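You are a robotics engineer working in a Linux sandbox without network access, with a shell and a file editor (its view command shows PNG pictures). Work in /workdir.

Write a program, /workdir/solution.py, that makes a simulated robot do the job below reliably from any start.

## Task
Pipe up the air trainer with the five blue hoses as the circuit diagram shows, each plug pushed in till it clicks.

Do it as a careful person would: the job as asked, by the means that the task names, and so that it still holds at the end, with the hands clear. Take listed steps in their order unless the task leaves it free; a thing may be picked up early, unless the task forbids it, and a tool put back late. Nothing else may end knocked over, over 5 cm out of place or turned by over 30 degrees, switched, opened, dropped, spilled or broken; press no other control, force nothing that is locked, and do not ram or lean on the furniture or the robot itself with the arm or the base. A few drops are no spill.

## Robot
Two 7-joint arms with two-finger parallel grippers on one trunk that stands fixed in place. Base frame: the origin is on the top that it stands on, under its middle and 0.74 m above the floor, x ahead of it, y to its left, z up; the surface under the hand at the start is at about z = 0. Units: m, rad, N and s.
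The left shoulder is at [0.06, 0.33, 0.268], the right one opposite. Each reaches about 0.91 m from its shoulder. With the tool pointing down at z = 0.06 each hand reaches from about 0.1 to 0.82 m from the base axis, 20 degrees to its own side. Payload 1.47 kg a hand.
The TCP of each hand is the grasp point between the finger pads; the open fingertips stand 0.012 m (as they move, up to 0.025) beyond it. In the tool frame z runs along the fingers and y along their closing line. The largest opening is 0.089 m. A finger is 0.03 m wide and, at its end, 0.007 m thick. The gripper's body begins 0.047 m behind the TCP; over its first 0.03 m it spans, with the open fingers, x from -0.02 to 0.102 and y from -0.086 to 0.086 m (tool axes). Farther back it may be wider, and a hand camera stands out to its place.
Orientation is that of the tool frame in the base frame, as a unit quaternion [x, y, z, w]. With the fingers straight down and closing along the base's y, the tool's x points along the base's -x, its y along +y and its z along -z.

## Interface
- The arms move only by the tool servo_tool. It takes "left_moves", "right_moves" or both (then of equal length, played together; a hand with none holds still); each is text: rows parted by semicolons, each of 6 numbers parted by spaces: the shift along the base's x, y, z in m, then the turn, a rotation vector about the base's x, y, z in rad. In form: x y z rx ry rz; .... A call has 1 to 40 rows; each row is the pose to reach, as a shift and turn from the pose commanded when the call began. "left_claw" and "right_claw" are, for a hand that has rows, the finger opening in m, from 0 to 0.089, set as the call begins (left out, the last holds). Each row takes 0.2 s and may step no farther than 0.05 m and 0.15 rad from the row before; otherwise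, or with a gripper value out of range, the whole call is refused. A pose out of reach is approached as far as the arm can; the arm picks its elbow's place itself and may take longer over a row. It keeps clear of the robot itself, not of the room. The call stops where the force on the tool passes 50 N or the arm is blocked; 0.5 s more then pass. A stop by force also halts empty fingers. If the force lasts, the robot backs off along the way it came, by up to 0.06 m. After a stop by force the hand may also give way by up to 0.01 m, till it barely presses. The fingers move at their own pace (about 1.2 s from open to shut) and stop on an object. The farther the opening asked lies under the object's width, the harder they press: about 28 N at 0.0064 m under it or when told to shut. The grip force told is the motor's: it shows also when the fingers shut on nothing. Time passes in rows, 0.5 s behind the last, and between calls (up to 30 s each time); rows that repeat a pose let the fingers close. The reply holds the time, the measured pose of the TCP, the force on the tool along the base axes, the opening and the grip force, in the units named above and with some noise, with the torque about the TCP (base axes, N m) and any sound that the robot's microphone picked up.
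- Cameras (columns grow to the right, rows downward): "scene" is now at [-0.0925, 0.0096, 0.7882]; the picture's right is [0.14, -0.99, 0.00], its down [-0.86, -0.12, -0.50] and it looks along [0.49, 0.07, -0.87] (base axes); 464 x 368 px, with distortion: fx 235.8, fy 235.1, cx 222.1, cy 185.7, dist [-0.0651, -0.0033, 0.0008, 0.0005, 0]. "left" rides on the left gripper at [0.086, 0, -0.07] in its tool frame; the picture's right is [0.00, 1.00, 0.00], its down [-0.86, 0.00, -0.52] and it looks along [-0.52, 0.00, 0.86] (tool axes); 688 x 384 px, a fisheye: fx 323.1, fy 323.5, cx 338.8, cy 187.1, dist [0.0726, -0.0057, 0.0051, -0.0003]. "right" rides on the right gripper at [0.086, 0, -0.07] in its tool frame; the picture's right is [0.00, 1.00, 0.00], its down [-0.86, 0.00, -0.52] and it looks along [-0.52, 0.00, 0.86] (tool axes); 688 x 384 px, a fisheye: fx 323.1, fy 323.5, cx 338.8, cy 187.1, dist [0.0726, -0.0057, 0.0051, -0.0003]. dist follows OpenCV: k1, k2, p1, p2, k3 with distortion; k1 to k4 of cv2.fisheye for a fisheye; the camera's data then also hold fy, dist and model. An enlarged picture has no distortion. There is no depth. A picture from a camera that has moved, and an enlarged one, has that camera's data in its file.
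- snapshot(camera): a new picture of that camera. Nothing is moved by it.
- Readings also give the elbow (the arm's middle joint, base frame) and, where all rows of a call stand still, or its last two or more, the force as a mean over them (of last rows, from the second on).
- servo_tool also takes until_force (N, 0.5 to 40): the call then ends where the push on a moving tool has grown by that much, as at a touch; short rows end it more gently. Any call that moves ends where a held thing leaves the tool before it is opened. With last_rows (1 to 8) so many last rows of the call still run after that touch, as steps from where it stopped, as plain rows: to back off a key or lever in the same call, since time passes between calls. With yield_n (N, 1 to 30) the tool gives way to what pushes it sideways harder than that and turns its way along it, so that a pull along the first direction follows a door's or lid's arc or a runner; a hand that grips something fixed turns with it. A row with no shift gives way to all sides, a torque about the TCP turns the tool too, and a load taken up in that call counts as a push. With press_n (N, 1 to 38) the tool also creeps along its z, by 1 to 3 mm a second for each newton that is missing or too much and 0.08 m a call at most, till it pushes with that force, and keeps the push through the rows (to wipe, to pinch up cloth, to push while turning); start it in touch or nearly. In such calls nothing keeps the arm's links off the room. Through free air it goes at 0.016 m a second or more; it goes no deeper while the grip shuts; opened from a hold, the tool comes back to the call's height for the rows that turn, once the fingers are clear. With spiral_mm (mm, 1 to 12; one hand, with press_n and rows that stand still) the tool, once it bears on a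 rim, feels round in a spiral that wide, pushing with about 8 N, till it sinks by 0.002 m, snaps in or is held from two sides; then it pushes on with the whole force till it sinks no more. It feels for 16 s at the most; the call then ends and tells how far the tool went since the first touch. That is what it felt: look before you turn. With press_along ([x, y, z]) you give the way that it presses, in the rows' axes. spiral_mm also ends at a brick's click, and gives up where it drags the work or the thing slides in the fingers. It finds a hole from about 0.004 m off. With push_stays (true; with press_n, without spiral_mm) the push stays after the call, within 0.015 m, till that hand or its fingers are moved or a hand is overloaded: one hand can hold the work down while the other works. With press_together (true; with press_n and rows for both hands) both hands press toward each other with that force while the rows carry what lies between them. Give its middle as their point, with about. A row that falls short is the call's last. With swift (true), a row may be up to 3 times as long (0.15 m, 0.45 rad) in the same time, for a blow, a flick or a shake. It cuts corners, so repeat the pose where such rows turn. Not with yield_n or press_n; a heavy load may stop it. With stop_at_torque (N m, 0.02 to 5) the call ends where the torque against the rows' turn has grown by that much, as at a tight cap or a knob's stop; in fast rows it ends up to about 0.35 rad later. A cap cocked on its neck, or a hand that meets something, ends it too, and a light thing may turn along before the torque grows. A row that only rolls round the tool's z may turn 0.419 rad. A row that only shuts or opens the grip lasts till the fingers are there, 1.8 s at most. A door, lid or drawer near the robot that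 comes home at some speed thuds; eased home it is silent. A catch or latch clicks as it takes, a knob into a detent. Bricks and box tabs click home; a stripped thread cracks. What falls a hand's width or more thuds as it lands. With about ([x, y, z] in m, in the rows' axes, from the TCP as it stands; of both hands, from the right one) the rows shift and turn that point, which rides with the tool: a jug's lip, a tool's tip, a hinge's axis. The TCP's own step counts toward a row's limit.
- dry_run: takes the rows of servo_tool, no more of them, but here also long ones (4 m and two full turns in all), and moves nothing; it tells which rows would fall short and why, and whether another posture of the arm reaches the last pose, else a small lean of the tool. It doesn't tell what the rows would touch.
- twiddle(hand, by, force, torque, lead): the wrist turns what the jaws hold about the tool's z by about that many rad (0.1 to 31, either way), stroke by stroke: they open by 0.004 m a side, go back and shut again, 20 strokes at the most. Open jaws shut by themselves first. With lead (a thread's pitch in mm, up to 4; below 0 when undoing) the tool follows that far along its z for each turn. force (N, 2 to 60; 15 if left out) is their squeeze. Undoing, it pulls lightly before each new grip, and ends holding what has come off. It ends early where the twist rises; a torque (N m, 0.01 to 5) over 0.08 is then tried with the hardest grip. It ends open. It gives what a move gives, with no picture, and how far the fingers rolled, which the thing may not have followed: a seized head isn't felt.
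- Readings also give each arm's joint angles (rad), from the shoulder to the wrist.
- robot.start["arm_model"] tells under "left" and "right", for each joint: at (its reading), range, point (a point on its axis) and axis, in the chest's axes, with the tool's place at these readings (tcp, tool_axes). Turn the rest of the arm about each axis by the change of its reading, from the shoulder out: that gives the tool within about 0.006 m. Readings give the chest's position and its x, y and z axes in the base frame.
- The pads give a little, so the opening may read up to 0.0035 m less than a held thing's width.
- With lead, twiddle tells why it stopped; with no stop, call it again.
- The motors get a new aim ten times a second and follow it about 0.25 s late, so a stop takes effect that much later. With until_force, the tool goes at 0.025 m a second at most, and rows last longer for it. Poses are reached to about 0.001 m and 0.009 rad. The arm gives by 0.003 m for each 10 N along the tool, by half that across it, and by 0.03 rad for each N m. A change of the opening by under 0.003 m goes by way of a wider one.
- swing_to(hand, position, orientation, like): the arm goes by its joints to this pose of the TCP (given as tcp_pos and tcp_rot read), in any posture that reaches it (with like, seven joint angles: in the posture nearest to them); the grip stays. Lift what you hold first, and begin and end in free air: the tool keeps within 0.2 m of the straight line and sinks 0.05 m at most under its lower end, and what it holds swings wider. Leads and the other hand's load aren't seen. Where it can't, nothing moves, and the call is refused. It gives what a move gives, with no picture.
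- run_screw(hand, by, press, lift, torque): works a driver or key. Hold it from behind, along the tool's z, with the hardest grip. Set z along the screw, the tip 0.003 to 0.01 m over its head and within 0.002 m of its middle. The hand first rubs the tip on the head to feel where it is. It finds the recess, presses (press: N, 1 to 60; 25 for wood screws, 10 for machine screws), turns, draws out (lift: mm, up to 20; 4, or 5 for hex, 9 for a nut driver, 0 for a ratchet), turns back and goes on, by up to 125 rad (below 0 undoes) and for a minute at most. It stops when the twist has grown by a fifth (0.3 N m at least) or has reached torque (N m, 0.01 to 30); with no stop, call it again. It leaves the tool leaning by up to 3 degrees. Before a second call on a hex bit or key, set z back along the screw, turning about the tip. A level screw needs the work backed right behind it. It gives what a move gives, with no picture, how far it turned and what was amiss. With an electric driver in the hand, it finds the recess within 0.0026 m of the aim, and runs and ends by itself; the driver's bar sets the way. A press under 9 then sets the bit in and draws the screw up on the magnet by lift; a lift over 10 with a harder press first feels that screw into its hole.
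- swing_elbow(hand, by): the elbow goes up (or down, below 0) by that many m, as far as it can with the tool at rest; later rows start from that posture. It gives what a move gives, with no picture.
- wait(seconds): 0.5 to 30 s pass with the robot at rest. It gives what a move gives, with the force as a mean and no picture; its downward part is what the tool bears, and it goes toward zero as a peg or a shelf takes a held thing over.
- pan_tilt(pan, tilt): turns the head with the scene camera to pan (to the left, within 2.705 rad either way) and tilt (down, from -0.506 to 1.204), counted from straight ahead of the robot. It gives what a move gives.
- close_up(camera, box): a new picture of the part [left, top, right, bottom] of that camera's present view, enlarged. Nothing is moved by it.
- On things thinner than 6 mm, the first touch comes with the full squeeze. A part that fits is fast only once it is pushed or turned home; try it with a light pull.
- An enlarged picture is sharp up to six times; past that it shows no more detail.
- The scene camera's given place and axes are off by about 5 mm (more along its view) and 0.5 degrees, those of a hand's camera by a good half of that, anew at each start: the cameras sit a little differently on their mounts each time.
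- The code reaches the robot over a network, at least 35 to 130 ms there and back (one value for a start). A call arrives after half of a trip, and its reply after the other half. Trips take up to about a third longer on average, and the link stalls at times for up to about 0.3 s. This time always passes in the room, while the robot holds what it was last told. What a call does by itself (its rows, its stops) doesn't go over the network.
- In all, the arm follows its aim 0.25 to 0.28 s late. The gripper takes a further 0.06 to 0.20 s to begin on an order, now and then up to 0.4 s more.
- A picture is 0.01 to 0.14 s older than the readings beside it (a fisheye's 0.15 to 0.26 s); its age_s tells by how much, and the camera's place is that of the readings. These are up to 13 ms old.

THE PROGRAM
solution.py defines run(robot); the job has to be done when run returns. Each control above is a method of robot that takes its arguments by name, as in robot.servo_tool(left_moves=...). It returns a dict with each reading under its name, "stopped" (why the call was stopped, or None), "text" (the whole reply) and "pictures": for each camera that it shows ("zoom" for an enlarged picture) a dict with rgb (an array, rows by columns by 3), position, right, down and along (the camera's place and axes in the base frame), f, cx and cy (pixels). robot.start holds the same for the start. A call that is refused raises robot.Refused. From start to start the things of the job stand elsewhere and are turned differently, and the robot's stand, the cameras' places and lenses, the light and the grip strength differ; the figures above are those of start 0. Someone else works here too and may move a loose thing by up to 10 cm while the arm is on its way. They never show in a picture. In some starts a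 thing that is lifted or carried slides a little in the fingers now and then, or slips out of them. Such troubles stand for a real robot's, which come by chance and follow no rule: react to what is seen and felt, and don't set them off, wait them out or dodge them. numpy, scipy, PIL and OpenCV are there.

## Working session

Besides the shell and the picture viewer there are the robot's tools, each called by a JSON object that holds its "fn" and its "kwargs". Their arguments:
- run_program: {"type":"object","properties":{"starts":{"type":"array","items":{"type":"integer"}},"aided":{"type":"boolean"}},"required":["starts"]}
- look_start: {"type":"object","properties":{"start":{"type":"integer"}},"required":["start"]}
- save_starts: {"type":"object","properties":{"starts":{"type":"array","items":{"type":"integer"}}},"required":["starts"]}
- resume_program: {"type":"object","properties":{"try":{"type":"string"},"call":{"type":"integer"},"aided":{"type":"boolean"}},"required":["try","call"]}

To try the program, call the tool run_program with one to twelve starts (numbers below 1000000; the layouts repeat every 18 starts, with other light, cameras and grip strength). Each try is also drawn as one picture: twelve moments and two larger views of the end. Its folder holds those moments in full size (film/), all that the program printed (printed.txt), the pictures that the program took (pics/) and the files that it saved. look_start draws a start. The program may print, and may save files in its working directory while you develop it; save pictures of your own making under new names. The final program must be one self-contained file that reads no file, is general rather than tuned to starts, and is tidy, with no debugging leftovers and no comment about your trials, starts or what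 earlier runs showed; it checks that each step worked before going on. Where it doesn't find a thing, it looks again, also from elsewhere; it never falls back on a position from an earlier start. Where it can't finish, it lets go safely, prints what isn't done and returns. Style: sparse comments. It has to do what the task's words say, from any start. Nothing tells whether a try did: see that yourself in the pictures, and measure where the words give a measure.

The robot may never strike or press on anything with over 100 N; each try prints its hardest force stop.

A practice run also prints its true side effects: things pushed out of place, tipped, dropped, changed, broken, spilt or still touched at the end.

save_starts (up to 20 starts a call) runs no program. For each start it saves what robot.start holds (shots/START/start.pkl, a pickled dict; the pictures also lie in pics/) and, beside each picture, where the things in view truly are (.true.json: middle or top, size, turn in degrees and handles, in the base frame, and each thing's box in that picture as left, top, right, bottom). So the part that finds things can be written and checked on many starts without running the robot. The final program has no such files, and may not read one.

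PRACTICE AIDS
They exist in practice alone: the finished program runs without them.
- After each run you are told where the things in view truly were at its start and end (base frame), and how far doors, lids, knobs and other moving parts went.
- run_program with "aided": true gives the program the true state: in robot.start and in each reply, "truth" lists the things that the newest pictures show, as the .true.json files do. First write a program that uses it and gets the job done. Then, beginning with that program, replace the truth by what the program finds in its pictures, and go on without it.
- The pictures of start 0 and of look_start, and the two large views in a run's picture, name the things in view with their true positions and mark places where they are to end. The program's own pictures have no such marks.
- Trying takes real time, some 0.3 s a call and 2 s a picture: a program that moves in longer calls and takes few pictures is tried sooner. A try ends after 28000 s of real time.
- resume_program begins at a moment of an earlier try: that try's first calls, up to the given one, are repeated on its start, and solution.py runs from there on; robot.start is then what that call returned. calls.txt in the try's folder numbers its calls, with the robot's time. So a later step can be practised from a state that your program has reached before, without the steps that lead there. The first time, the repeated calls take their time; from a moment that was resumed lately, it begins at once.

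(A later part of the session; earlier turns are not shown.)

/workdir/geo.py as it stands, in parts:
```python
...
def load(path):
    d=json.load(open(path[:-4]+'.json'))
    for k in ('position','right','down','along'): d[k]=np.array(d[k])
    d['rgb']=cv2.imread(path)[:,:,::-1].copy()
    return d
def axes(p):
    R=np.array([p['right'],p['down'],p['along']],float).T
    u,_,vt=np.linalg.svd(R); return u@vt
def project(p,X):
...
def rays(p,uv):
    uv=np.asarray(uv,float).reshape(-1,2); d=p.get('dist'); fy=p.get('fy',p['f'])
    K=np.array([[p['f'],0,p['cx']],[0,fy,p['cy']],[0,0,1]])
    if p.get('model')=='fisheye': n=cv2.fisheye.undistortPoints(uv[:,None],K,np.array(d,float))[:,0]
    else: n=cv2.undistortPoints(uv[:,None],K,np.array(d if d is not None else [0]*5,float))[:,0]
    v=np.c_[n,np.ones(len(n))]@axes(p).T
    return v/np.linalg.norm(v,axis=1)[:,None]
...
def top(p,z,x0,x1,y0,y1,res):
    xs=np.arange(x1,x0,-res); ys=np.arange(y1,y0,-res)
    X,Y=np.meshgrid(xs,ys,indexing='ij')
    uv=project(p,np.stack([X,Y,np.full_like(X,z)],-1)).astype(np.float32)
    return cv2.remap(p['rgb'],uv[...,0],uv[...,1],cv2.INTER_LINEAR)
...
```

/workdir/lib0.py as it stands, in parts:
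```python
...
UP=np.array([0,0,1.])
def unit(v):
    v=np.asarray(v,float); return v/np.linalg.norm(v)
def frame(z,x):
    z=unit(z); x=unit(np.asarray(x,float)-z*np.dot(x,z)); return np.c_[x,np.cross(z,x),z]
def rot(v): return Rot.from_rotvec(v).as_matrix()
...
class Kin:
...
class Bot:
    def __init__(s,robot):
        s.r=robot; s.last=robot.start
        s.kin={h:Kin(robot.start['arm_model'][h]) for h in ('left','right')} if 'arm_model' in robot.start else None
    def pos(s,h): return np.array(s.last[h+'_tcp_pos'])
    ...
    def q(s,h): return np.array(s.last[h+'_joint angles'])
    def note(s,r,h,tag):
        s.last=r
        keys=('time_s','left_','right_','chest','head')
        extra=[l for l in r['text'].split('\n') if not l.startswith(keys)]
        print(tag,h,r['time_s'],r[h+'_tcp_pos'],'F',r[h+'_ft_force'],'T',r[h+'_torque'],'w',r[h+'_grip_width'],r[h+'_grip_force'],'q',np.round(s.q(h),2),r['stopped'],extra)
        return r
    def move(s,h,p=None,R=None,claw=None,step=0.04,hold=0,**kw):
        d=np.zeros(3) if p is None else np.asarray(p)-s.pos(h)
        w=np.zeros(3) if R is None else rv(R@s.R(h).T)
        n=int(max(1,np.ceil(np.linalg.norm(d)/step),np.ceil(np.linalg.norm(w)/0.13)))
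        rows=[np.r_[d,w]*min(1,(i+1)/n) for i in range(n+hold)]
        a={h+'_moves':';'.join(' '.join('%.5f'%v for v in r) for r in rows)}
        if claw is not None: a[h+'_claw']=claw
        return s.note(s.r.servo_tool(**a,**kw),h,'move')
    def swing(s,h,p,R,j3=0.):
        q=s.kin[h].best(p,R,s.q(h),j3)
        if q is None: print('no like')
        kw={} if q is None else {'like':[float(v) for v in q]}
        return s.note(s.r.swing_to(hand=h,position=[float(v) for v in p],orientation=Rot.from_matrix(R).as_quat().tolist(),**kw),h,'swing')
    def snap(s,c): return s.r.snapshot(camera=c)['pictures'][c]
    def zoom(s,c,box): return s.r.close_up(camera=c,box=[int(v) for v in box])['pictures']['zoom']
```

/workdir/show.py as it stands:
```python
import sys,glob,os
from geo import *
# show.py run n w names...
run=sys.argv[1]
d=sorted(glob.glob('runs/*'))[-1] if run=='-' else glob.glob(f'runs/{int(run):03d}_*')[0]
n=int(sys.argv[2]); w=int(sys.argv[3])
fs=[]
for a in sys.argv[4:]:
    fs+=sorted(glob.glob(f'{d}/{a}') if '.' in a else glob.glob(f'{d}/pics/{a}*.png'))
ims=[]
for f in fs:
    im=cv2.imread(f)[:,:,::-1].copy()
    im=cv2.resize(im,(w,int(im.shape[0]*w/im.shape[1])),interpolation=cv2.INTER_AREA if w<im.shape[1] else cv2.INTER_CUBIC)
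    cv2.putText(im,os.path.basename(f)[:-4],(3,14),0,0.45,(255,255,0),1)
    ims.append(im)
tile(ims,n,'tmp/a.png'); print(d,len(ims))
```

{"fn": "run_program", "kwargs": {"starts": [0]}}

```text
start 0: the program crashed; ended at 62 s after 46 calls; force stops 0; side effects: none; picture: runs/005_start0/film.png
truly, at the start (base frame, m): air hose middle [0.314, 0.615, 0.003]; hose plug middle [0.211, 0.602, 0.006], turned 87.0 degrees; hose plug middle [0.213, 0.638, 0.006], turned -93.0 degrees; air hose middle [0.413, 0.539, 0.003]; hose plug middle [0.309, 0.538, 0.006], turned 81.0 degrees; hose plug middle [0.314, 0.573, 0.006], turned -99.0 degrees; air hose middle [0.345, -0.418, 0.003]; hose plug middle [0.238, -0.42, 0.006], turned 68.0 degrees; hose plug middle [0.252, -0.387, 0.006], turned -112.0 degrees; air hose middle [0.504, -0.419, 0.003]; hose plug middle [0.419, -0.479, 0.006], turned 115.0 degrees; hose plug middle [0.404, -0.446, 0.006], turned -67.0 degrees; air hose middle [0.582, -0.277, 0.003]; hose plug middle [0.602, -0.175, 0.006], turned -21.0 degrees; hose plug middle [0.635, -0.188, 0.006], turned 159.0 degrees; air trainer middle [0.329, 0.129, 0.029], turned -76.0 degrees
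truly, at the end (base frame, m): air hose middle [0.314, 0.615, 0.003]; hose plug middle [0.211, 0.602, 0.006], turned 87.0 degrees; hose plug middle [0.213, 0.638, 0.006], turned -93.0 degrees; air hose middle [0.413, 0.539, 0.003]; air hose middle [0.345, -0.418, 0.003]; hose plug middle [0.238, -0.42, 0.006], turned 68.0 degrees; hose plug middle [0.252, -0.387, 0.006], turned -112.0 degrees; air hose middle [0.504, -0.419, 0.003]; hose plug middle [0.419, -0.479, 0.006], turned 115.0 degrees; hose plug middle [0.404, -0.446, 0.006], turned -67.0 degrees; air hose middle [0.582, -0.277, 0.003]; hose plug middle [0.602, -0.175, 0.006], turned -21.0 degrees; hose plug middle [0.635, -0.188, 0.006], turned 159.0 degrees; air trainer middle [0.329, 0.129, 0.029], turned -76.0 degrees; red air button middle [0.265, 0.052, 0.052], slid to -0.0 (shut 0.0, open 0.003); circuit diagram middle [0.6, 0.107, 0.133], turned -88.0 degrees
truly, parts that move: red air button slides from 0 (shut) to 3 (open) mm: -0 at the start, -0 to -0 on the way, -0 at the end
.02] w 0.0885 0.1 q [ 0.66 -0.4  -0.01  2.58  0.05  1.02 -2.52] None []
swing left 14.1 [0.3175, 0.1555, 0.2071] F [0.4, -0.2, -0.3] T [-0.02, 0.02, -0.04] w 0.0885 0.2 q [ 0.67 -0.57  0.04  2.64 -0.2   1.04  2.1 ] None []
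swing left 20.1 [0.3287, 0.1041, 0.2087] F [0.8, -0.9, 0.4] T [-0.01, 0.0, 0.0] w 0.0885 0.1 q [ 0.64 -0.45 -0.01  2.56  0.14  0.96 -1.01] None []
swing left 26.4 [0.3498, 0.4004, 0.3] F [0.1, -0.1, -0.2] T [0.02, -0.02, -0.01] w 0.0885 0.1 q [-0.24 -0.63  0.    2.39  0.    1.38  2.43] None []
swing right 29.4 [0.3493, 0.1293, 0.1908] F [0.4, -0.8, -0.2] T [0.0, -0.02, 0.02] w 0.0888 0.0 q [ 0.84  0.49  0.04  1.48  0.3   1.45 -2.34] None []
swing right 32.3 [0.3094, 0.1286, 0.1731] F [0.9, 0.5, 0.3] T [-0.02, 0.02, 0.0] w 0.0888 0.1 q [ 1.01  0.25  0.04  1.88  0.07  1.05 -2.13] None []
swing right 40.2 [0.3289, 0.1035, 0.2086] F [0.0, -0.1, 0.3] T [0.02, 0.0, 0.0] w 0.0888 0.1 q [ 1.06  0.25 -0.01  1.77 -0.07  1.25  2.64] None []
swing right 46.2 [0.3285, 0.1545, 0.2077] F [0.3, 0.1, 0.2] T [0.0, -0.01, -0.03] w 0.0888 0.2 q [ 0.98  0.21  0.06  1.88  0.07  0.93 -0.56] None []
swing right 52.1 [0.3497, -0.4002, 0.2995] F [-0.1, 0.1, 0.7] T [0.0, -0.02, 0.0] w 0.0888 0.1 q [-0.23 -0.63  0.    2.39 -0.    1.38  2.44] None []
swing right 59.1 [0.35, -0.2995, 0.2501] F [-0.4, 0.4, -0.7] T [-0.02, 0.0, -0.01] w 0.0888 0.0 q [ 0.26 -0.65 -0.13  2.54 -0.08  1.24 -2.96] None []
move right 62.2 [0.35, -0.2995, 0.2501] F [0.6, 0.3, 0.2] T [0.04, 0.0, 0.05] w 0.0122 0.0 q [ 0.26 -0.65 -0.13  2.54 -0.08  1.24 -2.96] None ["right joints allow a turn about the tool's z of: [6.283, -1.396]"]
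Traceback (most recent call last):
  File "solution.py", line 96, in run
    b.swing('left',p,R)
    ~~~~~~~^^^^^^^^^^^^
  File "solution.py", line 66, in swing
    return s.note(s.r.swing_to(hand=h,position=[float(v) for v in p],orientation=Rot.from_matrix(R).as_quat().tolist(),**kw),h,'swing')
                  ~~~~~~~~~~~~^^^^^^^^^^^^^^^^^^^^^^^^^^^^^^^^^^^^^^^^^^^^^^^^^^^^^^^^^^^^^^^^^^^^^^^^^^^^^^^^^^^^^^^^^^^^^^
Refused: it found no way there; nothing moved
```

```bash
cd /workdir; d=$(ls -d runs/* | tail -1); ls $d/pics | grep png | tr '\n' ' '; python3 show.py - 6 250 '*zoom'
```

```text
000_left.png 000_right.png 000_scene.png 004_left.png 005_zoom.png 006_zoom.png 010_left.png 011_zoom.png 012_zoom.png 016_left.png 017_zoom.png 018_zoom.png 022_left.png 023_zoom.png 024_zoom.png 029_right.png 030_zoom.png 031_zoom.png 035_right.png 036_zoom.png 037_zoom.png 041_right.png 042_zoom.png 043_zoom.png 047_right.png 048_zoom.png 049_zoom.png runs/005_start0 16
```

View /workdir/tmp/a.png

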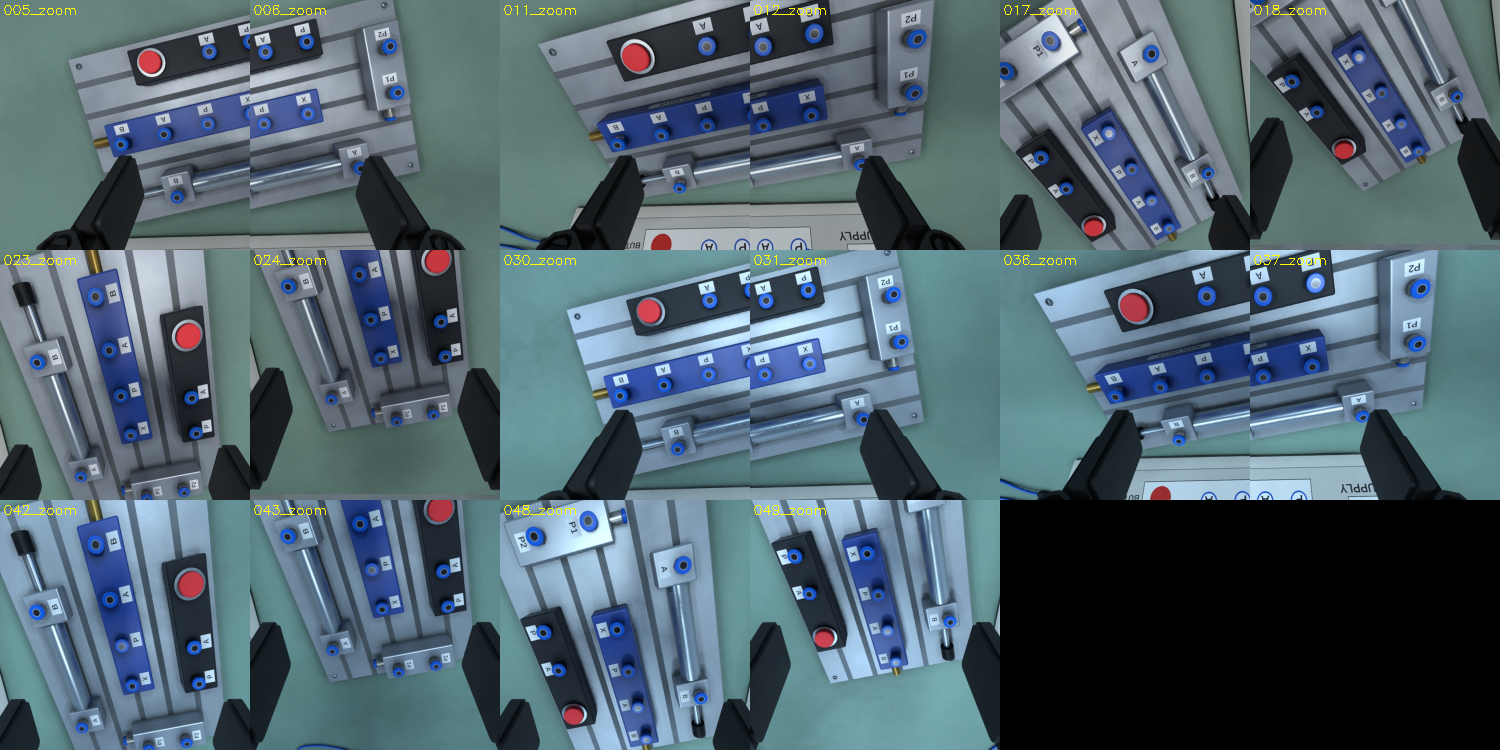

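```bash
cd /workdir; cat > survey.py <<'EOF'
from geo import *
import glob
from scipy.optimize import least_squares
from scipy.spatial.transform import Rotation as Rot
from scipy.ndimage import map_coordinates
def blue(rgb):
    f=rgb.astype(np.float32); return (f[...,2]-f[...,0])/(f[...,2]+f[...,0]+30)
def ring(r0,r1,res,n=21):
    y,x=np.mgrid[-n:n+1,-n:n+1]*res; r=np.hypot(x,y); k=((r>=r0)&(r<r1)).astype(np.float32); return k/k.sum()
def detect(p,z=0.056):
    res=0.0005
    im=top(p,z,0.18,0.48,-0.08,0.34,res); b=blue(im)
    quads=[]
    y,x=np.mgrid[-21:22,-21:22]
    for a in range(6):
        k=ring(0.0042,0.0062,res)*(np.floor((np.arctan2(y,x)+np.pi)/(np.pi/3))%6==a); quads.append(cv2.filter2D(b,-1,(k/k.sum()).astype(np.float32)))
    s=np.min(quads,0)-cv2.filter2D(b,-1,ring(0,0.003,res))
    pk=(s==cv2.dilate(s,np.ones((31,31))))&(s>0.1)
    out=[]
    B=blue(p['rgb'])
    for i,j in zip(*np.nonzero(pk)):
        c=np.array([0.48-i*res,0.34-j*res,z])
        for it in range(3):
            an=np.linspace(0,2*np.pi,36,endpoint=False); rr=np.arange(0.002,0.0056,0.00005)
            D=np.c_[np.cos(an),np.sin(an),0*an]
            uv=project(p,c+D[:,None]*rr[None,:,None])
            v=map_coordinates(B,[uv[...,1],uv[...,0]],order=1)
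            g=np.maximum(np.gradient(v,axis=1),0)**2
            r=(g*rr).sum(1)/g.sum(1)
            A=np.c_[D[:,:2],np.ones(36)]
            sol=np.linalg.lstsq(A,r,rcond=None)[0]
            c[:2]+=sol[:2]
        out.append((c,sol[2],np.std(A@sol-r),s[i,j]))
    return out
fs=sorted(glob.glob('runs/005_start0/pics/*zoom.png'))
obs=[];pts=[];P=[]
for k,f in enumerate(fs):
    p=load(f);P.append(p)
    for c,r,e,s in detect(p):
        if e>0.0002: continue
        j=[i for i,q in enumerate(pts) if np.linalg.norm(q[:2]-c[:2])<0.015]
        if not j: pts.append(c); j=[len(pts)-1]
        obs.append((k,j[0],project(p,c),r,s))
print(len(obs),len(pts),np.mean([o[3] for o in obs]),np.round(sorted(o[4] for o in obs)[:10],2))
def corr(p,x):
    A=axes(p); q=dict(p); q['position']=p['position']+A@x[:3]; B=A@Rot.from_rotvec(x[3:6]).as_matrix()
    q['right'],q['down'],q['along']=B.T; return q
def res(x):
    X=x[12:].reshape(-1,3); Q=[corr(p,x[0:6] if k<8 else x[6:12]) for k,p in enumerate(P)]
    return np.r_[np.concatenate([project(Q[k],X[j])-uv for k,j,uv,_,_ in obs]),x[:12]*1]
s=least_squares(res,np.r_[np.zeros(12),np.ravel(pts)],loss='soft_l1',f_scale=0.5,x_scale=1e-3)
print('rms',np.sqrt(np.mean(s.fun**2)),np.median(np.abs(s.fun)),'cam',np.round(s.x[:12]*1000,2))
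print(np.round(np.sqrt(np.diag(np.linalg.inv(s.jac.T@s.jac)))[:15]*1000*0.3,2))
X=s.x[12:].reshape(-1,3)
row=X[np.argsort(X[:,1])]
for yaw in (14.0,):
    R=Rot.from_euler('z',yaw,degrees=True).as_matrix()
    for j,x in enumerate(X): print(j,np.round(x,4),np.round((x-[0.329,0.129,0])@R*1000,2),sum(o[1]==j for o in obs))
EOF
python3 survey.py
```

```text
115 10 0.004141114209258658 [0.23 0.23 0.24 0.25 0.25 0.25 0.29 0.29 0.32 0.33]
rms 0.36201066245654084 0.24238660902881293 cam [-1.04  2.94 -2.32  1.86  2.35 -3.92 -0.45 -0.42  3.85 -7.41 -2.54 -0.18]
[0.24 0.21 0.72 0.8  0.96 2.52 0.23 0.17 0.72 0.66 0.92 2.53 0.29 0.27
 0.17]
0 [0.4174 0.0781 0.0581] [ 73.45 -70.79  58.09] 12
1 [0.3551 0.017  0.0583] [  -1.74 -115.02   58.28] 10
2 [0.3435 0.0654 0.0582] [ -1.33 -65.19  58.16] 12
3 [0.3318 0.1139 0.058 ] [ -0.95 -15.29  58.03] 16
4 [0.2543 0.1158 0.0582] [-75.63   5.29  58.2 ] 16
5 [0.3201 0.1624 0.058 ] [-0.57 34.6  58.01] 12
6 [0.2967 0.2594 0.058 ] [  0.21 134.39  58.  ] 8
7 [0.2482 0.2478 0.058 ] [-49.64 134.83  57.96] 9
8 [0.2438 0.1594 0.0581] [-75.3   50.15  58.12] 12
9 [0.3824 0.2236 0.0579] [74.68 78.88 57.94] 8
```

```bash
cd /workdir; cat > t1.py <<'EOF'
from geo import *
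p=load('runs/003_start0/pics/013_zoom.png')
ims=[]
c=np.array([0.238,-0.42,0.006]); a=np.radians(68+90); t=np.array([np.cos(a),np.sin(a),0]); n=np.cross([0,0,1],t)
res=0.00006
s,w=np.meshgrid(np.arange(-0.03,0.03,res),np.arange(-0.012,0.012,res))
uv=project(p,c+s[...,None]*t+w[...,None]*n).astype(np.float32)
im=cv2.remap(p['rgb'],uv[...,0],uv[...,1],cv2.INTER_CUBIC)
for k in range(-30,30,2):
    x=int((k*0.001+0.03)/res); cv2.line(im,(x,0),(x,20 if k%10 else 50),(255,255,0),1)
for k in range(-12,12,1):
    y=int((k*0.001+0.012)/res); cv2.line(im,(0,y),(20 if k%5 else 50,y),(255,255,0),1)
p=load('runs/004_start0/pics/013_left.png')
b=cv2.resize(p['rgb'][0:200,250:500],None,fx=2,fy=2,interpolation=cv2.INTER_CUBIC)
cv2.imwrite('tmp/a.png',np.hstack([im,b])[:,:,::-1])
# side view of the right hand: image points onto the plane through the tcp
tcp=np.array([0.3599,-0.2501,0.1384]); a=np.radians(-112-90); t=np.array([np.cos(a),np.sin(a),0]); n=np.cross([0,0,1],t)
for name,uv in dict(camtip=(448,83),camlow=(431,104),camin=(413,88),camtop=(431,68),conn_lo=(283,74),conn_hi=(282,40),stalk=(375,35),body_lo=(303,112),body_hi=(300,10),body_r=(377,10),ftip=(335,174)).items():
    v=rays(p,uv)[0]; X=p['position']+v*((tcp-p['position'])@n/(v@n)); print(name,np.round([(X-tcp)@t,-(X-tcp)[2]],3))
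EOF
python3 t1.py
```

```text
camtip [ 0.106 -0.086]
camlow [ 0.093 -0.065]
camin [ 0.075 -0.077]
camtop [ 0.09  -0.098]
conn_lo [-0.062 -0.079]
conn_hi [-0.062 -0.115]
stalk [ 0.037 -0.123]
body_lo [-0.04  -0.039]
body_hi [-0.04  -0.145]
body_r [ 0.038 -0.146]
ftip [-0.003  0.03 ]
```

View /workdir/tmp/a.png

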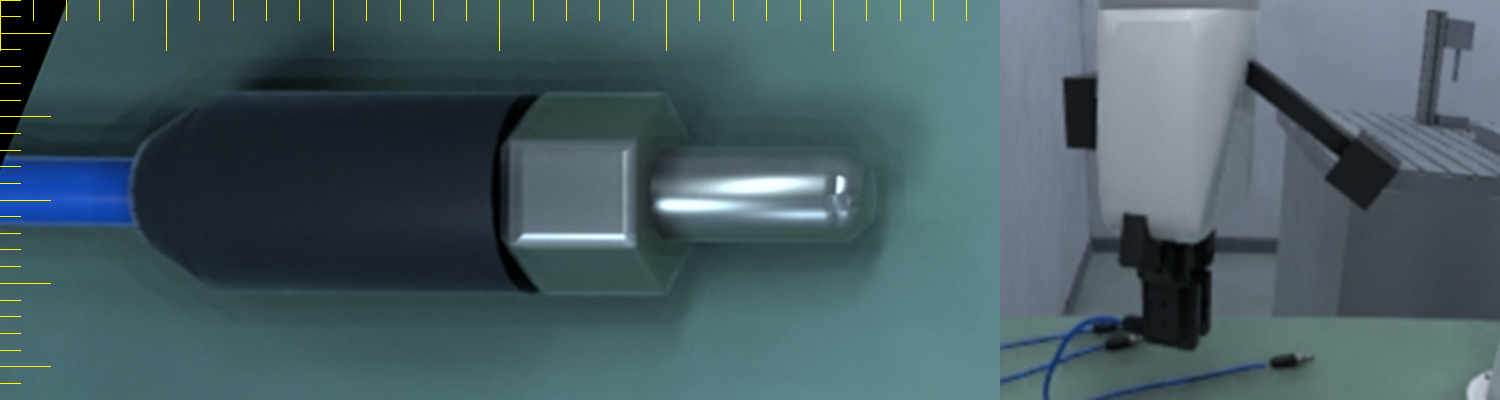

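```bash
cd /workdir; cat >> lib0.py <<'EOF'
CAM=np.array([0.086,0,-0.07]); LOOK=unit([-0.516,0,0.856])
def view_pose(eye,along,up):
    Rc=frame(along,up); Rt=frame(LOOK,[1,0,0])
    R=Rc@Rt.T
    return np.array(eye)-R@CAM,R
PORTS={'cA':(75,80),'cB':(75,-70),'mB':(0,-115),'mA':(0,-65),'mP':(0,-15),'mX':(0,35),'P1':(0,135),'P2':(-50,135),'bA':(-75,5),'bP':(-75,50)}
def port0(n):
    return np.array([0.3283,0.1284,0.058])+rot([0,0,np.radians(13.55)])@np.r_[PORTS[n],0]*0.001
EOF
cat > exp.py <<'EOF'
def run(robot):
    b=Bot(robot)
    a=np.radians(-112-90); t=np.array([np.cos(a),np.sin(a),0])
    c=np.array([0.252,-0.387,0.006])
    Rg=frame(-UP,t)
    g=c+t*0.014
    b.swing('right',g+UP*0.12,Rg)
    b.move('right',g+UP*0.04,Rg,claw=0.025,hold=3)
    b.move('right',g+UP*0.0205,Rg,until_force=4)
    b.move('right',claw=0.0)
    ca=b.R('right').T@(c-b.pos('right')); print('plug in A',ca)
    b.move('right',b.pos('right')+UP*0.2)
    phi=np.radians(30); be=np.radians(25)
    H=np.array([0.33,-0.1,0.25]); t=np.array([0,-np.cos(phi),-np.sin(phi)])
    RA=frame([0,np.sin(phi),-np.cos(phi)],t)
    b.swing('right',H-RA@ca,RA)
    b.move('right',H-RA@ca,RA)
    RB=frame([0,-np.cos(phi+be),-np.sin(phi+be)],UP)
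    # the plug's axis leaves B's finger ends at x=0.007, 5 mm behind the plug's middle
    pB=H-t*0.0055-RB@[0.007,0,0.025]
    b.swing('left',pB-RB[:,2]*0.06,RB)
    b.move('left',pB-RB[:,2]*0.06,RB,claw=0.03,hold=3)
    b.snap('left')
    b.move('left',pB,RB,until_force=4,step=0.01)
    b.snap('left'); b.zoom('scene',[200,110,320,200])
    b.move('left',claw=0.0)
    b.snap('left')
    b.move('right',claw=0.03)
    b.move('right',b.pos('right')-RA[:,2]*0.08)
    b.snap('left')
    b.zoom('left',[280,160,400,280])
    p,R=view_pose(H+[0.14,-0.08,0.05],[-0.14,0.08,-0.05],[0,0,1])
    b.zoom('scene',[200,110,320,200])
EOF
cat lib0.py exp.py > solution.py
```

```text
(no output)
```

{"fn": "run_program", "kwargs": {"starts": [0]}}

```text
start 0: the program ran to its end; ended at 27 s after 20 calls; force stops 0; side effects: ac hose b is still touched; ac hose is still touched; picture: runs/006_start0/film.png
truly, at the start (base frame, m): air hose middle [0.314, 0.615, 0.003]; hose plug middle [0.211, 0.602, 0.006], turned 87.0 degrees; hose plug middle [0.213, 0.638, 0.006], turned -93.0 degrees; air hose middle [0.413, 0.539, 0.003]; hose plug middle [0.309, 0.538, 0.006], turned 81.0 degrees; hose plug middle [0.314, 0.573, 0.006], turned -99.0 degrees; air hose middle [0.345, -0.418, 0.003]; hose plug middle [0.238, -0.42, 0.006], turned 68.0 degrees; hose plug middle [0.252, -0.387, 0.006], turned -112.0 degrees; air hose middle [0.504, -0.419, 0.003]; hose plug middle [0.419, -0.479, 0.006], turned 115.0 degrees; hose plug middle [0.404, -0.446, 0.006], turned -67.0 degrees; air hose middle [0.582, -0.277, 0.003]; hose plug middle [0.602, -0.175, 0.006], turned -21.0 degrees; hose plug middle [0.635, -0.188, 0.006], turned 159.0 degrees; air trainer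 middle [0.329, 0.129, 0.029], turned -76.0 degrees
truly, at the end (base frame, m): air hose middle [0.314, 0.615, 0.003]; air hose middle [0.413, 0.539, 0.003]; air hose middle [0.276, -0.047, 0.144]; hose plug middle [0.181, 0.007, 0.009], turned 50.0 degrees; hose plug middle [0.329, -0.101, 0.249], turned 89.0 degrees; air hose middle [0.504, -0.419, 0.003]; hose plug middle [0.419, -0.479, 0.006], turned 115.0 degrees; hose plug middle [0.404, -0.446, 0.006], turned -70.0 degrees; air hose middle [0.582, -0.277, 0.003]; hose plug middle [0.602, -0.175, 0.006], turned -21.0 degrees; hose plug middle [0.635, -0.188, 0.006], turned 159.0 degrees; red air button middle [0.265, 0.052, 0.052], slid to -0.0 (shut 0.0, open 0.003); air trainer middle [0.329, 0.129, 0.029], turned -76.0 degrees; circuit diagram middle [0.6, 0.107, 0.133], turned -88.0 degrees
truly, parts that move: red air button slides from 0 (shut) to 3 (open) mm: -0 at the start, -0 to -0 on the way, -0 at the end
ove right 4.1 [0.2385, -0.3812, 0.0459] F [0.8, 2.2, -0.2] T [0.01, 0.0, -0.02] w 0.0248 0.1 q [ 0.48 -1.3  -1.27  3.13 -1.27  1.3  -2.29] None ["right joints allow a turn about the tool's z of: [2.443, -0.698]"]
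move right 5.6 [0.2405, -0.3816, 0.0257] F [0.0, 0.3, -0.3] T [0.04, 0.01, -0.01] w 0.0248 0.1 q [ 0.55 -1.21 -1.4   3.12 -1.39  1.22 -2.24] None ["right joints allow a turn about the tool's z of: [4.014, -0.698]"]
move right 7.0 [0.2405, -0.3817, 0.0256] F [-0.4, 0.0, 0.1] T [0.02, -0.02, 0.01] w 0.0106 27.8 q [ 0.55 -1.21 -1.4   3.12 -1.39  1.22 -2.24] None ["right joints allow a turn about the tool's z of: [4.014, -0.698]"]
plug in A [-0.01279308 -0.00055989  0.01950701]
move right 8.7 [0.2393, -0.3805, 0.2271] F [0.2, -0.4, 0.4] T [0.03, 0.04, -0.02] w 0.0106 27.9 q [ 0.7  -1.41 -0.59  2.77 -0.59  1.72 -2.27] None ["right joints allow a turn about the tool's z of: [5.585, -1.396]"]
swing right 14.0 [0.3294, -0.1211, 0.2606] F [0.4, -0.2, -0.5] T [-0.03, 0.02, -0.04] w 0.0106 27.2 q [ 0.35 -0.66  0.03  2.63  0.59  1.04  1.67] None []
move right 14.9 [0.3293, -0.1211, 0.2603] F [-0.1, -0.2, -0.7] T [-0.01, -0.02, 0.04] w 0.0106 28.1 q [ 0.35 -0.65  0.03  2.63  0.59  1.04  1.67] None ["right joints allow a turn about the tool's z of: [1.571, -6.109]"]
swing left 17.6 [0.3303, -0.0408, 0.3184] F [0.9, 0.2, -0.1] T [-0.02, -0.01, -0.01] w 0.0885 0.1 q [ 0.78 -0.38  0.    2.34  0.59  0.82 -1.12] None []
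move left 19.1 [0.3302, -0.0408, 0.3184] F [0.0, 0.6, 0.6] T [-0.03, 0.02, -0.01] w 0.03 0.0 q [ 0.78 -0.38  0.    2.34  0.6   0.82 -1.12] None ["left joints allow a turn about the tool's z of: [3.142, -4.363]"]
move left 22.3 [0.3293, -0.0753, 0.2689] F [0.0, -0.3, 0.1] T [0.01, 0.0, 0.0] w 0.03 0.0 q [ 0.83 -0.25  0.04  2.37  0.68  0.65 -1.16] None ["left joints allow a turn about the tool's z of: [1.92, -4.363]"]
move left 24.0 [0.3292, -0.0751, 0.2691] F [-0.7, 0.8, 0.6] T [-0.07, -0.03, -0.04] w 0.0104 27.9 q [ 0.83 -0.25  0.04  2.37  0.68  0.65 -1.16] None ["left joints allow a turn about the tool's z of: [1.92, -4.363]"]
move right 25.4 [0.3293, -0.1209, 0.2602] F [0.5, 0.2, 0.4] T [-0.03, -0.04, 0.0] w 0.0303 0.0 q [ 0.35 -0.65  0.03  2.62  0.59  1.05  1.67] None ["right joints allow a turn about the tool's z of: [1.571, -6.109]"]
move right 26.6 [0.3307, -0.1587, 0.3308] F [-0.6, 0.3, -0.2] T [0.02, 0.0, 0.03] w 0.0303 0.1 q [ 0.31 -0.72 -0.07  2.46  0.48  1.28  1.71] None ["right joints allow a turn about the tool's z of: [1.571, -6.283]"]
```

```bash
cd /workdir; d=$(ls -d runs/* | tail -1); ls $d/pics | grep png | tr '\n' ' '; python3 show.py - 3 500 '0[1-9]*left' '*zoom'; cut -c1-200 $d/printed.txt | head -8
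```

```text
000_left.png 000_right.png 000_scene.png 012_left.png 015_left.png 016_zoom.png 018_left.png 022_left.png 023_zoom.png 024_zoom.png runs/006_start0 7
no like
swing right 2.3 [0.2389, -0.382, 0.126] F [-0.6, -0.4, -0.5] T [-0.01, 0.03, -0.01] w 0.0888 0.0 q [ 0.56 -1.46 -0.88  3.02 -0.87  1.54 -2.29] None []
move right 4.1 [0.2385, -0.3812, 0.0459] F [0.8, 2.2, -0.2] T [0.01, 0.0, -0.02] w 0.0248 0.1 q [ 0.48 -1.3  -1.27  3.13 -1.27  1.3  -2.29] None ["right joints allow a turn about the tool's z of: [2.4
move right 5.6 [0.2405, -0.3816, 0.0257] F [0.0, 0.3, -0.3] T [0.04, 0.01, -0.01] w 0.0248 0.1 q [ 0.55 -1.21 -1.4   3.12 -1.39  1.22 -2.24] None ["right joints allow a turn about the tool's z of: [4.
move right 7.0 [0.2405, -0.3817, 0.0256] F [-0.4, 0.0, 0.1] T [0.02, -0.02, 0.01] w 0.0106 27.8 q [ 0.55 -1.21 -1.4   3.12 -1.39  1.22 -2.24] None ["right joints allow a turn about the tool's z of: [4
plug in A [-0.01279308 -0.00055989  0.01950701]
move right 8.7 [0.2393, -0.3805, 0.2271] F [0.2, -0.4, 0.4] T [0.03, 0.04, -0.02] w 0.0106 27.9 q [ 0.7  -1.41 -0.59  2.77 -0.59  1.72 -2.27] None ["right joints allow a turn about the tool's z of: [5
swing right 14.0 [0.3294, -0.1211, 0.2606] F [0.4, -0.2, -0.5] T [-0.03, 0.02, -0.04] w 0.0106 27.2 q [ 0.35 -0.66  0.03  2.63  0.59  1.04  1.67] None []
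```

View /workdir/tmp/a.png

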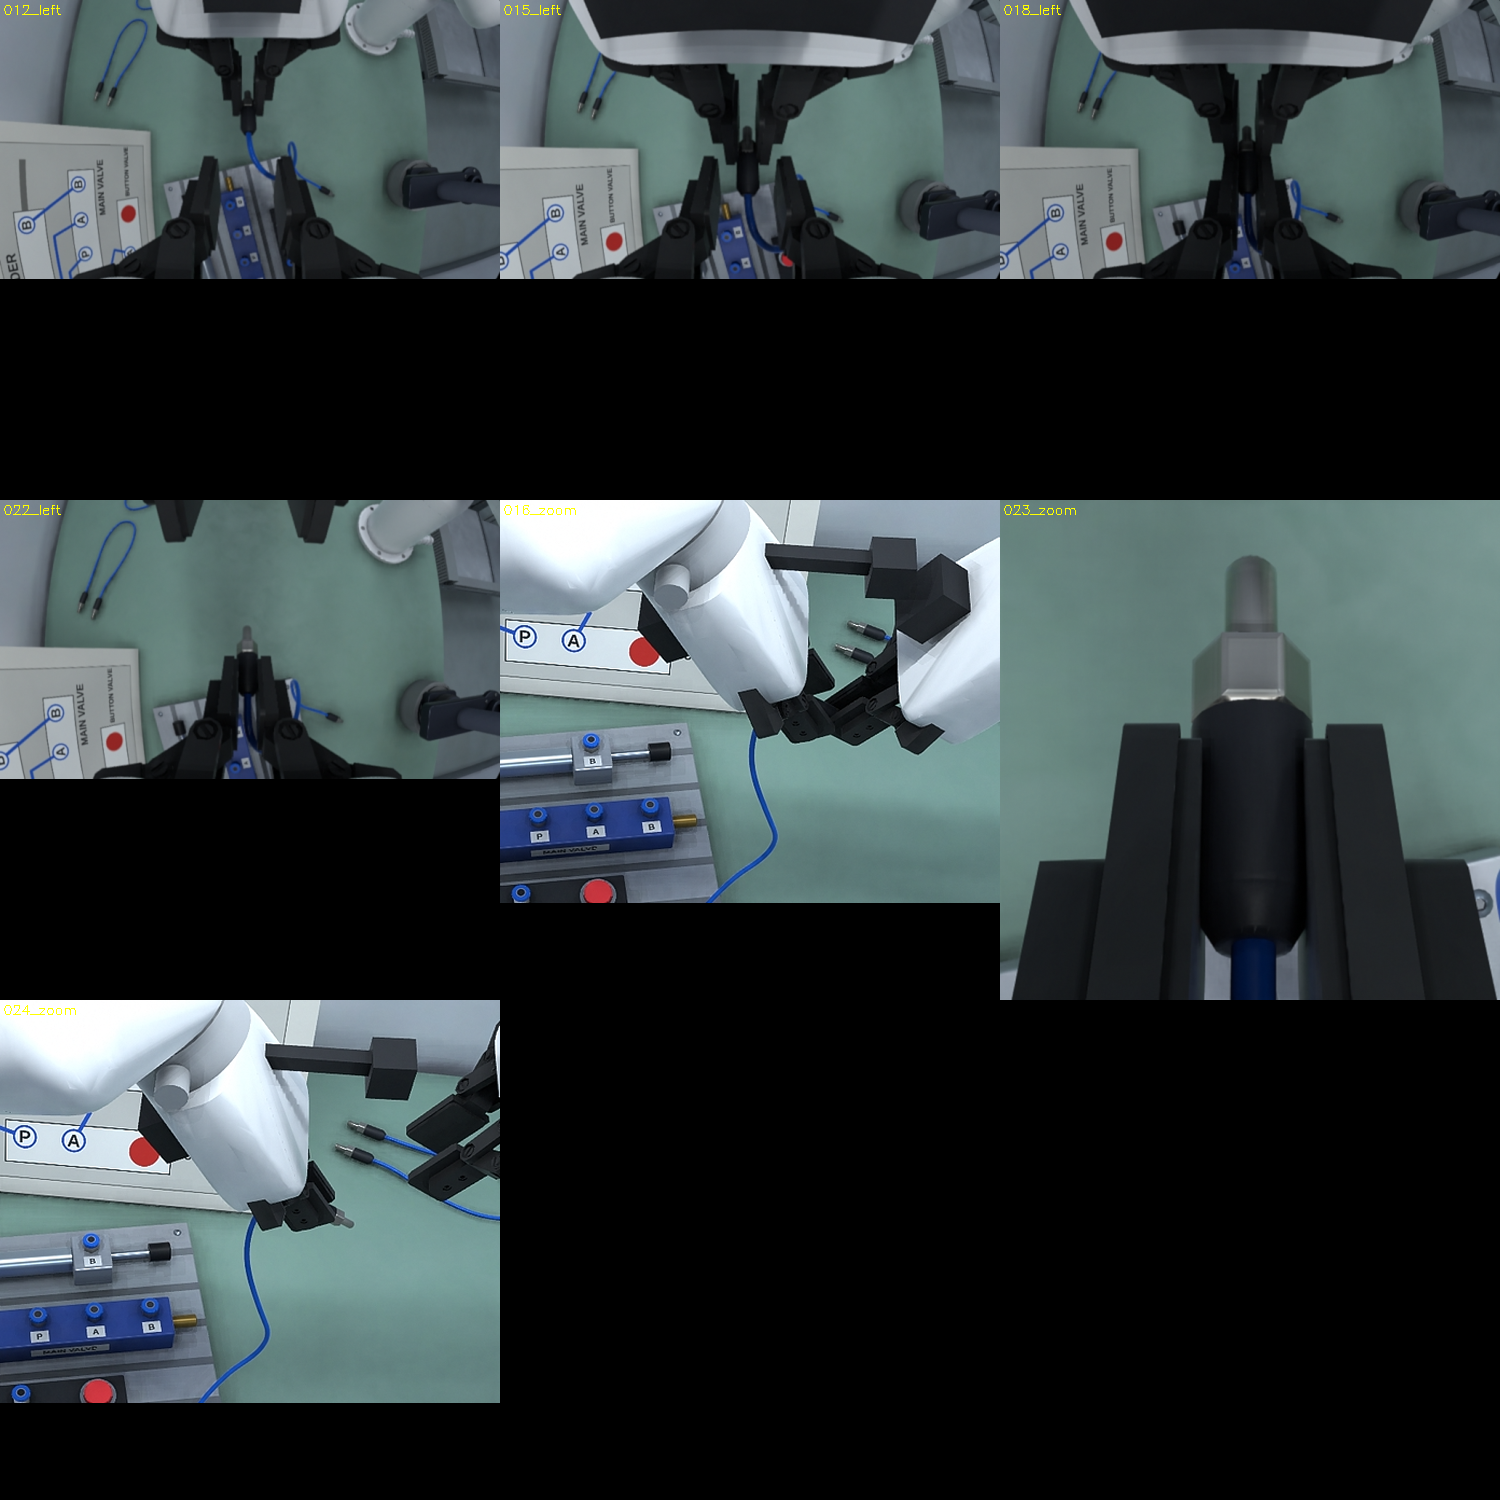

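```bash
cd /workdir; tail -3 runs/006_start0/calls.txt; python3 - <<'EOF'
import pickle
d=pickle.load(open('shots/0/start.pkl','rb'))
s=open('lib0.py').read()
s=s.replace("s.kin={h:Kin(robot.start['arm_model'][h]) for h in ('left','right')} if 'arm_model' in robot.start else None","s.kin={h:Kin(robot.start.get('arm_model',AM)[h]) for h in ('left','right')}")
s=s.replace("if not l.startswith(keys)]","if not l.startswith(keys) and 'joints allow' not in l and l!=r['stopped']]")
s=s.replace(",'q',np.round(s.q(h),2),r['stopped'],extra)",",(r['stopped'] or '')[:70],extra)")
s+="AM="+repr(d['arm_model'])+"\n"
open('lib0.py','w').write(s)
EOF
cat > exp.py <<'EOF'
def run(robot):
    b=Bot(robot); print(list(robot.start))
    b.note(robot.wait(seconds=0.5),'left','wait')
    phi=np.radians(30); be=np.radians(25)
    H=np.array([0.3293,-0.1,0.25]); t=np.array([0,-np.cos(phi),-np.sin(phi)])
    cb=b.R('left').T@(H-b.pos('left')); tb=b.R('left').T@t; cb[1]=0; print(cb,tb)
    b.move('right',[0.33,-0.33,0.35])
    R=frame(-UP,[0,-1,0])@frame(tb,[1,0,0]).T
    P=port0('mB')
    at=lambda h:P+UP*(0.02+h)-R@cb
    b.move('left',at(0.08),R)
    b.move('left',at(0.01),R)
    b.move('left',at(0.003),R)
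    print('err',b.pos('left')-at(0.003))
    b.snap('left'); b.zoom('left',[280,160,400,280])
    for h in (-0.002,-0.005,-0.008,-0.011,-0.013,-0.015,-0.017):
        r=b.move('left',at(h),R,hold=2)
        print(h,np.round((b.pos('left')-at(0))*1000,1))
        if r['left_ft_force'][2]>25: break
    print(r.keys())
    b.zoom('left',[280,160,400,280])
    b.move('left',b.pos('left')+UP*0.006,until_force=6,step=0.001)
    b.move('left',b.pos('left')+UP*0.0,claw=0.025,hold=3)
    b.move('left',b.pos('left')+UP*0.1)
    b.snap('left')
    b.move('left',[0.3,0.33,0.35])
    b.zoom('scene',[150,140,290,250])
EOF
cat lib0.py exp.py > solution.py
```

```text
18 26.7 s snapshot
19 26.9 s close_up
20 27.1 s close_up
```

{"fn": "resume_program", "kwargs": {"try": "runs/006_start0", "call": 20}}

```text
start 0: the program ran to its end; ended at 52 s after 21 calls; force stops 0; side effects: none; picture: runs/007_start0/film.png
truly, at the start (base frame, m): air hose middle [0.314, 0.615, 0.003]; hose plug middle [0.211, 0.602, 0.006], turned 87.0 degrees; hose plug middle [0.213, 0.638, 0.006], turned -93.0 degrees; air hose middle [0.413, 0.539, 0.003]; hose plug middle [0.309, 0.538, 0.006], turned 81.0 degrees; hose plug middle [0.314, 0.573, 0.006], turned -99.0 degrees; air hose middle [0.345, -0.418, 0.003]; hose plug middle [0.238, -0.42, 0.006], turned 68.0 degrees; hose plug middle [0.252, -0.387, 0.006], turned -112.0 degrees; air hose middle [0.504, -0.419, 0.003]; hose plug middle [0.419, -0.479, 0.006], turned 115.0 degrees; hose plug middle [0.404, -0.446, 0.006], turned -67.0 degrees; air hose middle [0.582, -0.277, 0.003]; hose plug middle [0.602, -0.175, 0.006], turned -21.0 degrees; hose plug middle [0.635, -0.188, 0.006], turned 159.0 degrees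; air trainer middle [0.329, 0.129, 0.029], turned -76.0 degrees
truly, at the end (base frame, m): air hose middle [0.314, 0.615, 0.003]; hose plug middle [0.211, 0.602, 0.006], turned 87.0 degrees; hose plug middle [0.213, 0.638, 0.006], turned -93.0 degrees; air hose middle [0.413, 0.539, 0.003]; hose plug middle [0.309, 0.538, 0.006], turned 81.0 degrees; hose plug middle [0.314, 0.573, 0.006], turned -99.0 degrees; air hose middle [0.302, 0.016, 0.062]; hose plug middle [0.176, 0.0, 0.006], turned 117.0 degrees; hose plug middle [0.356, 0.017, 0.066], turned 90.0 degrees; air hose middle [0.504, -0.419, 0.003]; hose plug middle [0.404, -0.446, 0.006], turned -70.0 degrees; air hose middle [0.582, -0.277, 0.003]; hose plug middle [0.602, -0.175, 0.006], turned -21.0 degrees; hose plug middle [0.635, -0.188, 0.006], turned 159.0 degrees; air trainer middle [0.329, 0.129, 0.029], turned -76.0 degrees; red air button middle [0.265, 0.052, 0.052], slid to -0.0 (shut 0.0, open 0.003)
truly, parts that move: red air button slides from 0 (shut) to 3 (open) mm: -0 at the start, -0 to -0 on the way, -0 at the end
 angles', 'right_elbow', 'chest position', 'chest axes', 'head pan, tilt', '3.80 times; it has an f, cx and cy of its own', 'pictures', 'arm_model']
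wait left 27.8 [0.3291, -0.075, 0.2686] F [-0.3, -0.6, -0.3] T [0.09, -0.01, 0.01] w 0.0103 28.2  []
[0.00986405 0.         0.02955838] [0.42424546 0.00495321 0.90553368]
move right 29.6 [0.3292, -0.333, 0.3488] F [-0.3, 0.0, 0.0] T [0.02, -0.01, 0.04] w 0.0306 0.1  []
move left 32.0 [0.3559, 0.0136, 0.1896] F [0.5, 0.3, -0.1] T [0.03, 0.01, 0.03] w 0.0103 28.0  []
move left 33.1 [0.3537, 0.0115, 0.1179] F [-0.8, 0.2, -0.4] T [0.01, 0.02, 0.0] w 0.0103 27.7  []
move left 34.0 [0.3545, 0.0145, 0.1121] F [0.3, -0.2, -0.7] T [-0.03, -0.01, -0.02] w 0.0103 28.1  []
err [-0.00058211  0.00150653  0.00014911]
move left 35.5 [0.3557, 0.0124, 0.1073] F [-1.0, 2.5, 1.2] T [0.11, 0.07, 0.0] w 0.0103 27.6  []
-0.002 [ 0.6 -0.6 -1.7]
move left 36.8 [0.3551, 0.0126, 0.1045] F [-1.9, 1.8, 2.1] T [0.11, 0.11, 0.01] w 0.0103 28.3  []
-0.005 [ 0.  -0.4 -4.5]
move left 38.0 [0.3555, 0.0129, 0.103] F [-2.9, 3.7, 6.8] T [0.21, 0.17, 0.02] w 0.0103 27.9  []
-0.008 [ 0.4 -0.1 -6. ]
move left 39.3 [0.3556, 0.0127, 0.0984] F [-2.0, 1.7, 8.2] T [0.12, 0.13, -0.01] w 0.0103 27.7  ['heard: snap']
-0.011 [  0.5  -0.3 -10.6]
move left 40.5 [0.3554, 0.0122, 0.0975] F [-2.0, 2.5, 11.6] T [0.17, 0.11, 0.02] w 0.0103 27.4  []
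-0.013 [  0.3  -0.8 -11.5]
move left 41.8 [0.3557, 0.0122, 0.0975] F [-4.3, 3.5, 17.2] T [0.17, 0.17, 0.05] w 0.0103 27.4  []
-0.015 [  0.6  -0.8 -11.5]
move left 43.0 [0.3558, 0.012, 0.0973] F [-5.2, 5.1, 27.3] T [0.27, 0.2, 0.0] w 0.0103 27.6  []
-0.017 [  0.7  -1.  -11.7]
dict_keys(['stopped', 'text', 'time_s', 'left_tcp_pos', 'left_tcp_rot', 'left_ft_force', 'left_mean force', 'left_torque', 'left_grip_width', 'left_grip_force', 'left_joint angles', 'left_elbow', 'right_tcp_pos', 'right_tcp_rot', 'right_ft_force', 'right_mean force', 'right_torque', 'right_grip_width', 'right_grip_force', 'right_joint angles', 'right_elbow', "left joints allow a turn about the tool's z of", 'chest position', 'chest axes', 'head pan, tilt', 'pictures'])
move left 45.3 [0.3557, 0.0121, 0.0973] F [-2.4, 2.8, 13.8] T [0.07, 0.08, 0.02] w 0.0103 28.4  []
move left 47.5 [0.3557, 0.0121, 0.0973] F [-0.4, -0.5, 0.0] T [0.0, 0.01, -0.01] w 0.025 0.0  []
move left 48.8 [0.3541, 0.0171, 0.1898] F [-0.7, 0.4, -0.5] T [0.04, 0.0, 0.01] w 0.025 0.0  []
move left 52.2 [0.2999, 0.3275, 0.3492] F [-0.2, -0.2, 0.0] T [0.01, 0.0, -0.01] w 0.025 0.1  []
```

```bash
cd /workdir; d=$(ls -d runs/* | tail -1); ls $d/pics | grep png | tr '\n' ' '; cut -c1-260 $d/printed.txt | head -12
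```

```text
025_zoom.png 032_left.png 033_zoom.png 042_zoom.png 048_left.png 050_zoom.png ['stopped', 'text', 'time_s', 'left_tcp_pos', 'left_tcp_rot', 'left_ft_force', 'left_torque', 'left_grip_width', 'left_grip_force', 'left_joint angles', 'left_elbow', 'right_tcp_pos', 'right_tcp_rot', 'right_ft_force', 'right_torque', 'right_grip_width', 'righ
wait left 27.8 [0.3291, -0.075, 0.2686] F [-0.3, -0.6, -0.3] T [0.09, -0.01, 0.01] w 0.0103 28.2  []
[0.00986405 0.         0.02955838] [0.42424546 0.00495321 0.90553368]
move right 29.6 [0.3292, -0.333, 0.3488] F [-0.3, 0.0, 0.0] T [0.02, -0.01, 0.04] w 0.0306 0.1  []
move left 32.0 [0.3559, 0.0136, 0.1896] F [0.5, 0.3, -0.1] T [0.03, 0.01, 0.03] w 0.0103 28.0  []
move left 33.1 [0.3537, 0.0115, 0.1179] F [-0.8, 0.2, -0.4] T [0.01, 0.02, 0.0] w 0.0103 27.7  []
move left 34.0 [0.3545, 0.0145, 0.1121] F [0.3, -0.2, -0.7] T [-0.03, -0.01, -0.02] w 0.0103 28.1  []
err [-0.00058211  0.00150653  0.00014911]
move left 35.5 [0.3557, 0.0124, 0.1073] F [-1.0, 2.5, 1.2] T [0.11, 0.07, 0.0] w 0.0103 27.6  []
-0.002 [ 0.6 -0.6 -1.7]
move left 36.8 [0.3551, 0.0126, 0.1045] F [-1.9, 1.8, 2.1] T [0.11, 0.11, 0.01] w 0.0103 28.3  []
-0.005 [ 0.  -0.4 -4.5]
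```

```bash
cd /workdir; python3 show.py - 3 500 032 033 042 048 050
```

```text
runs/007_start0 5
```

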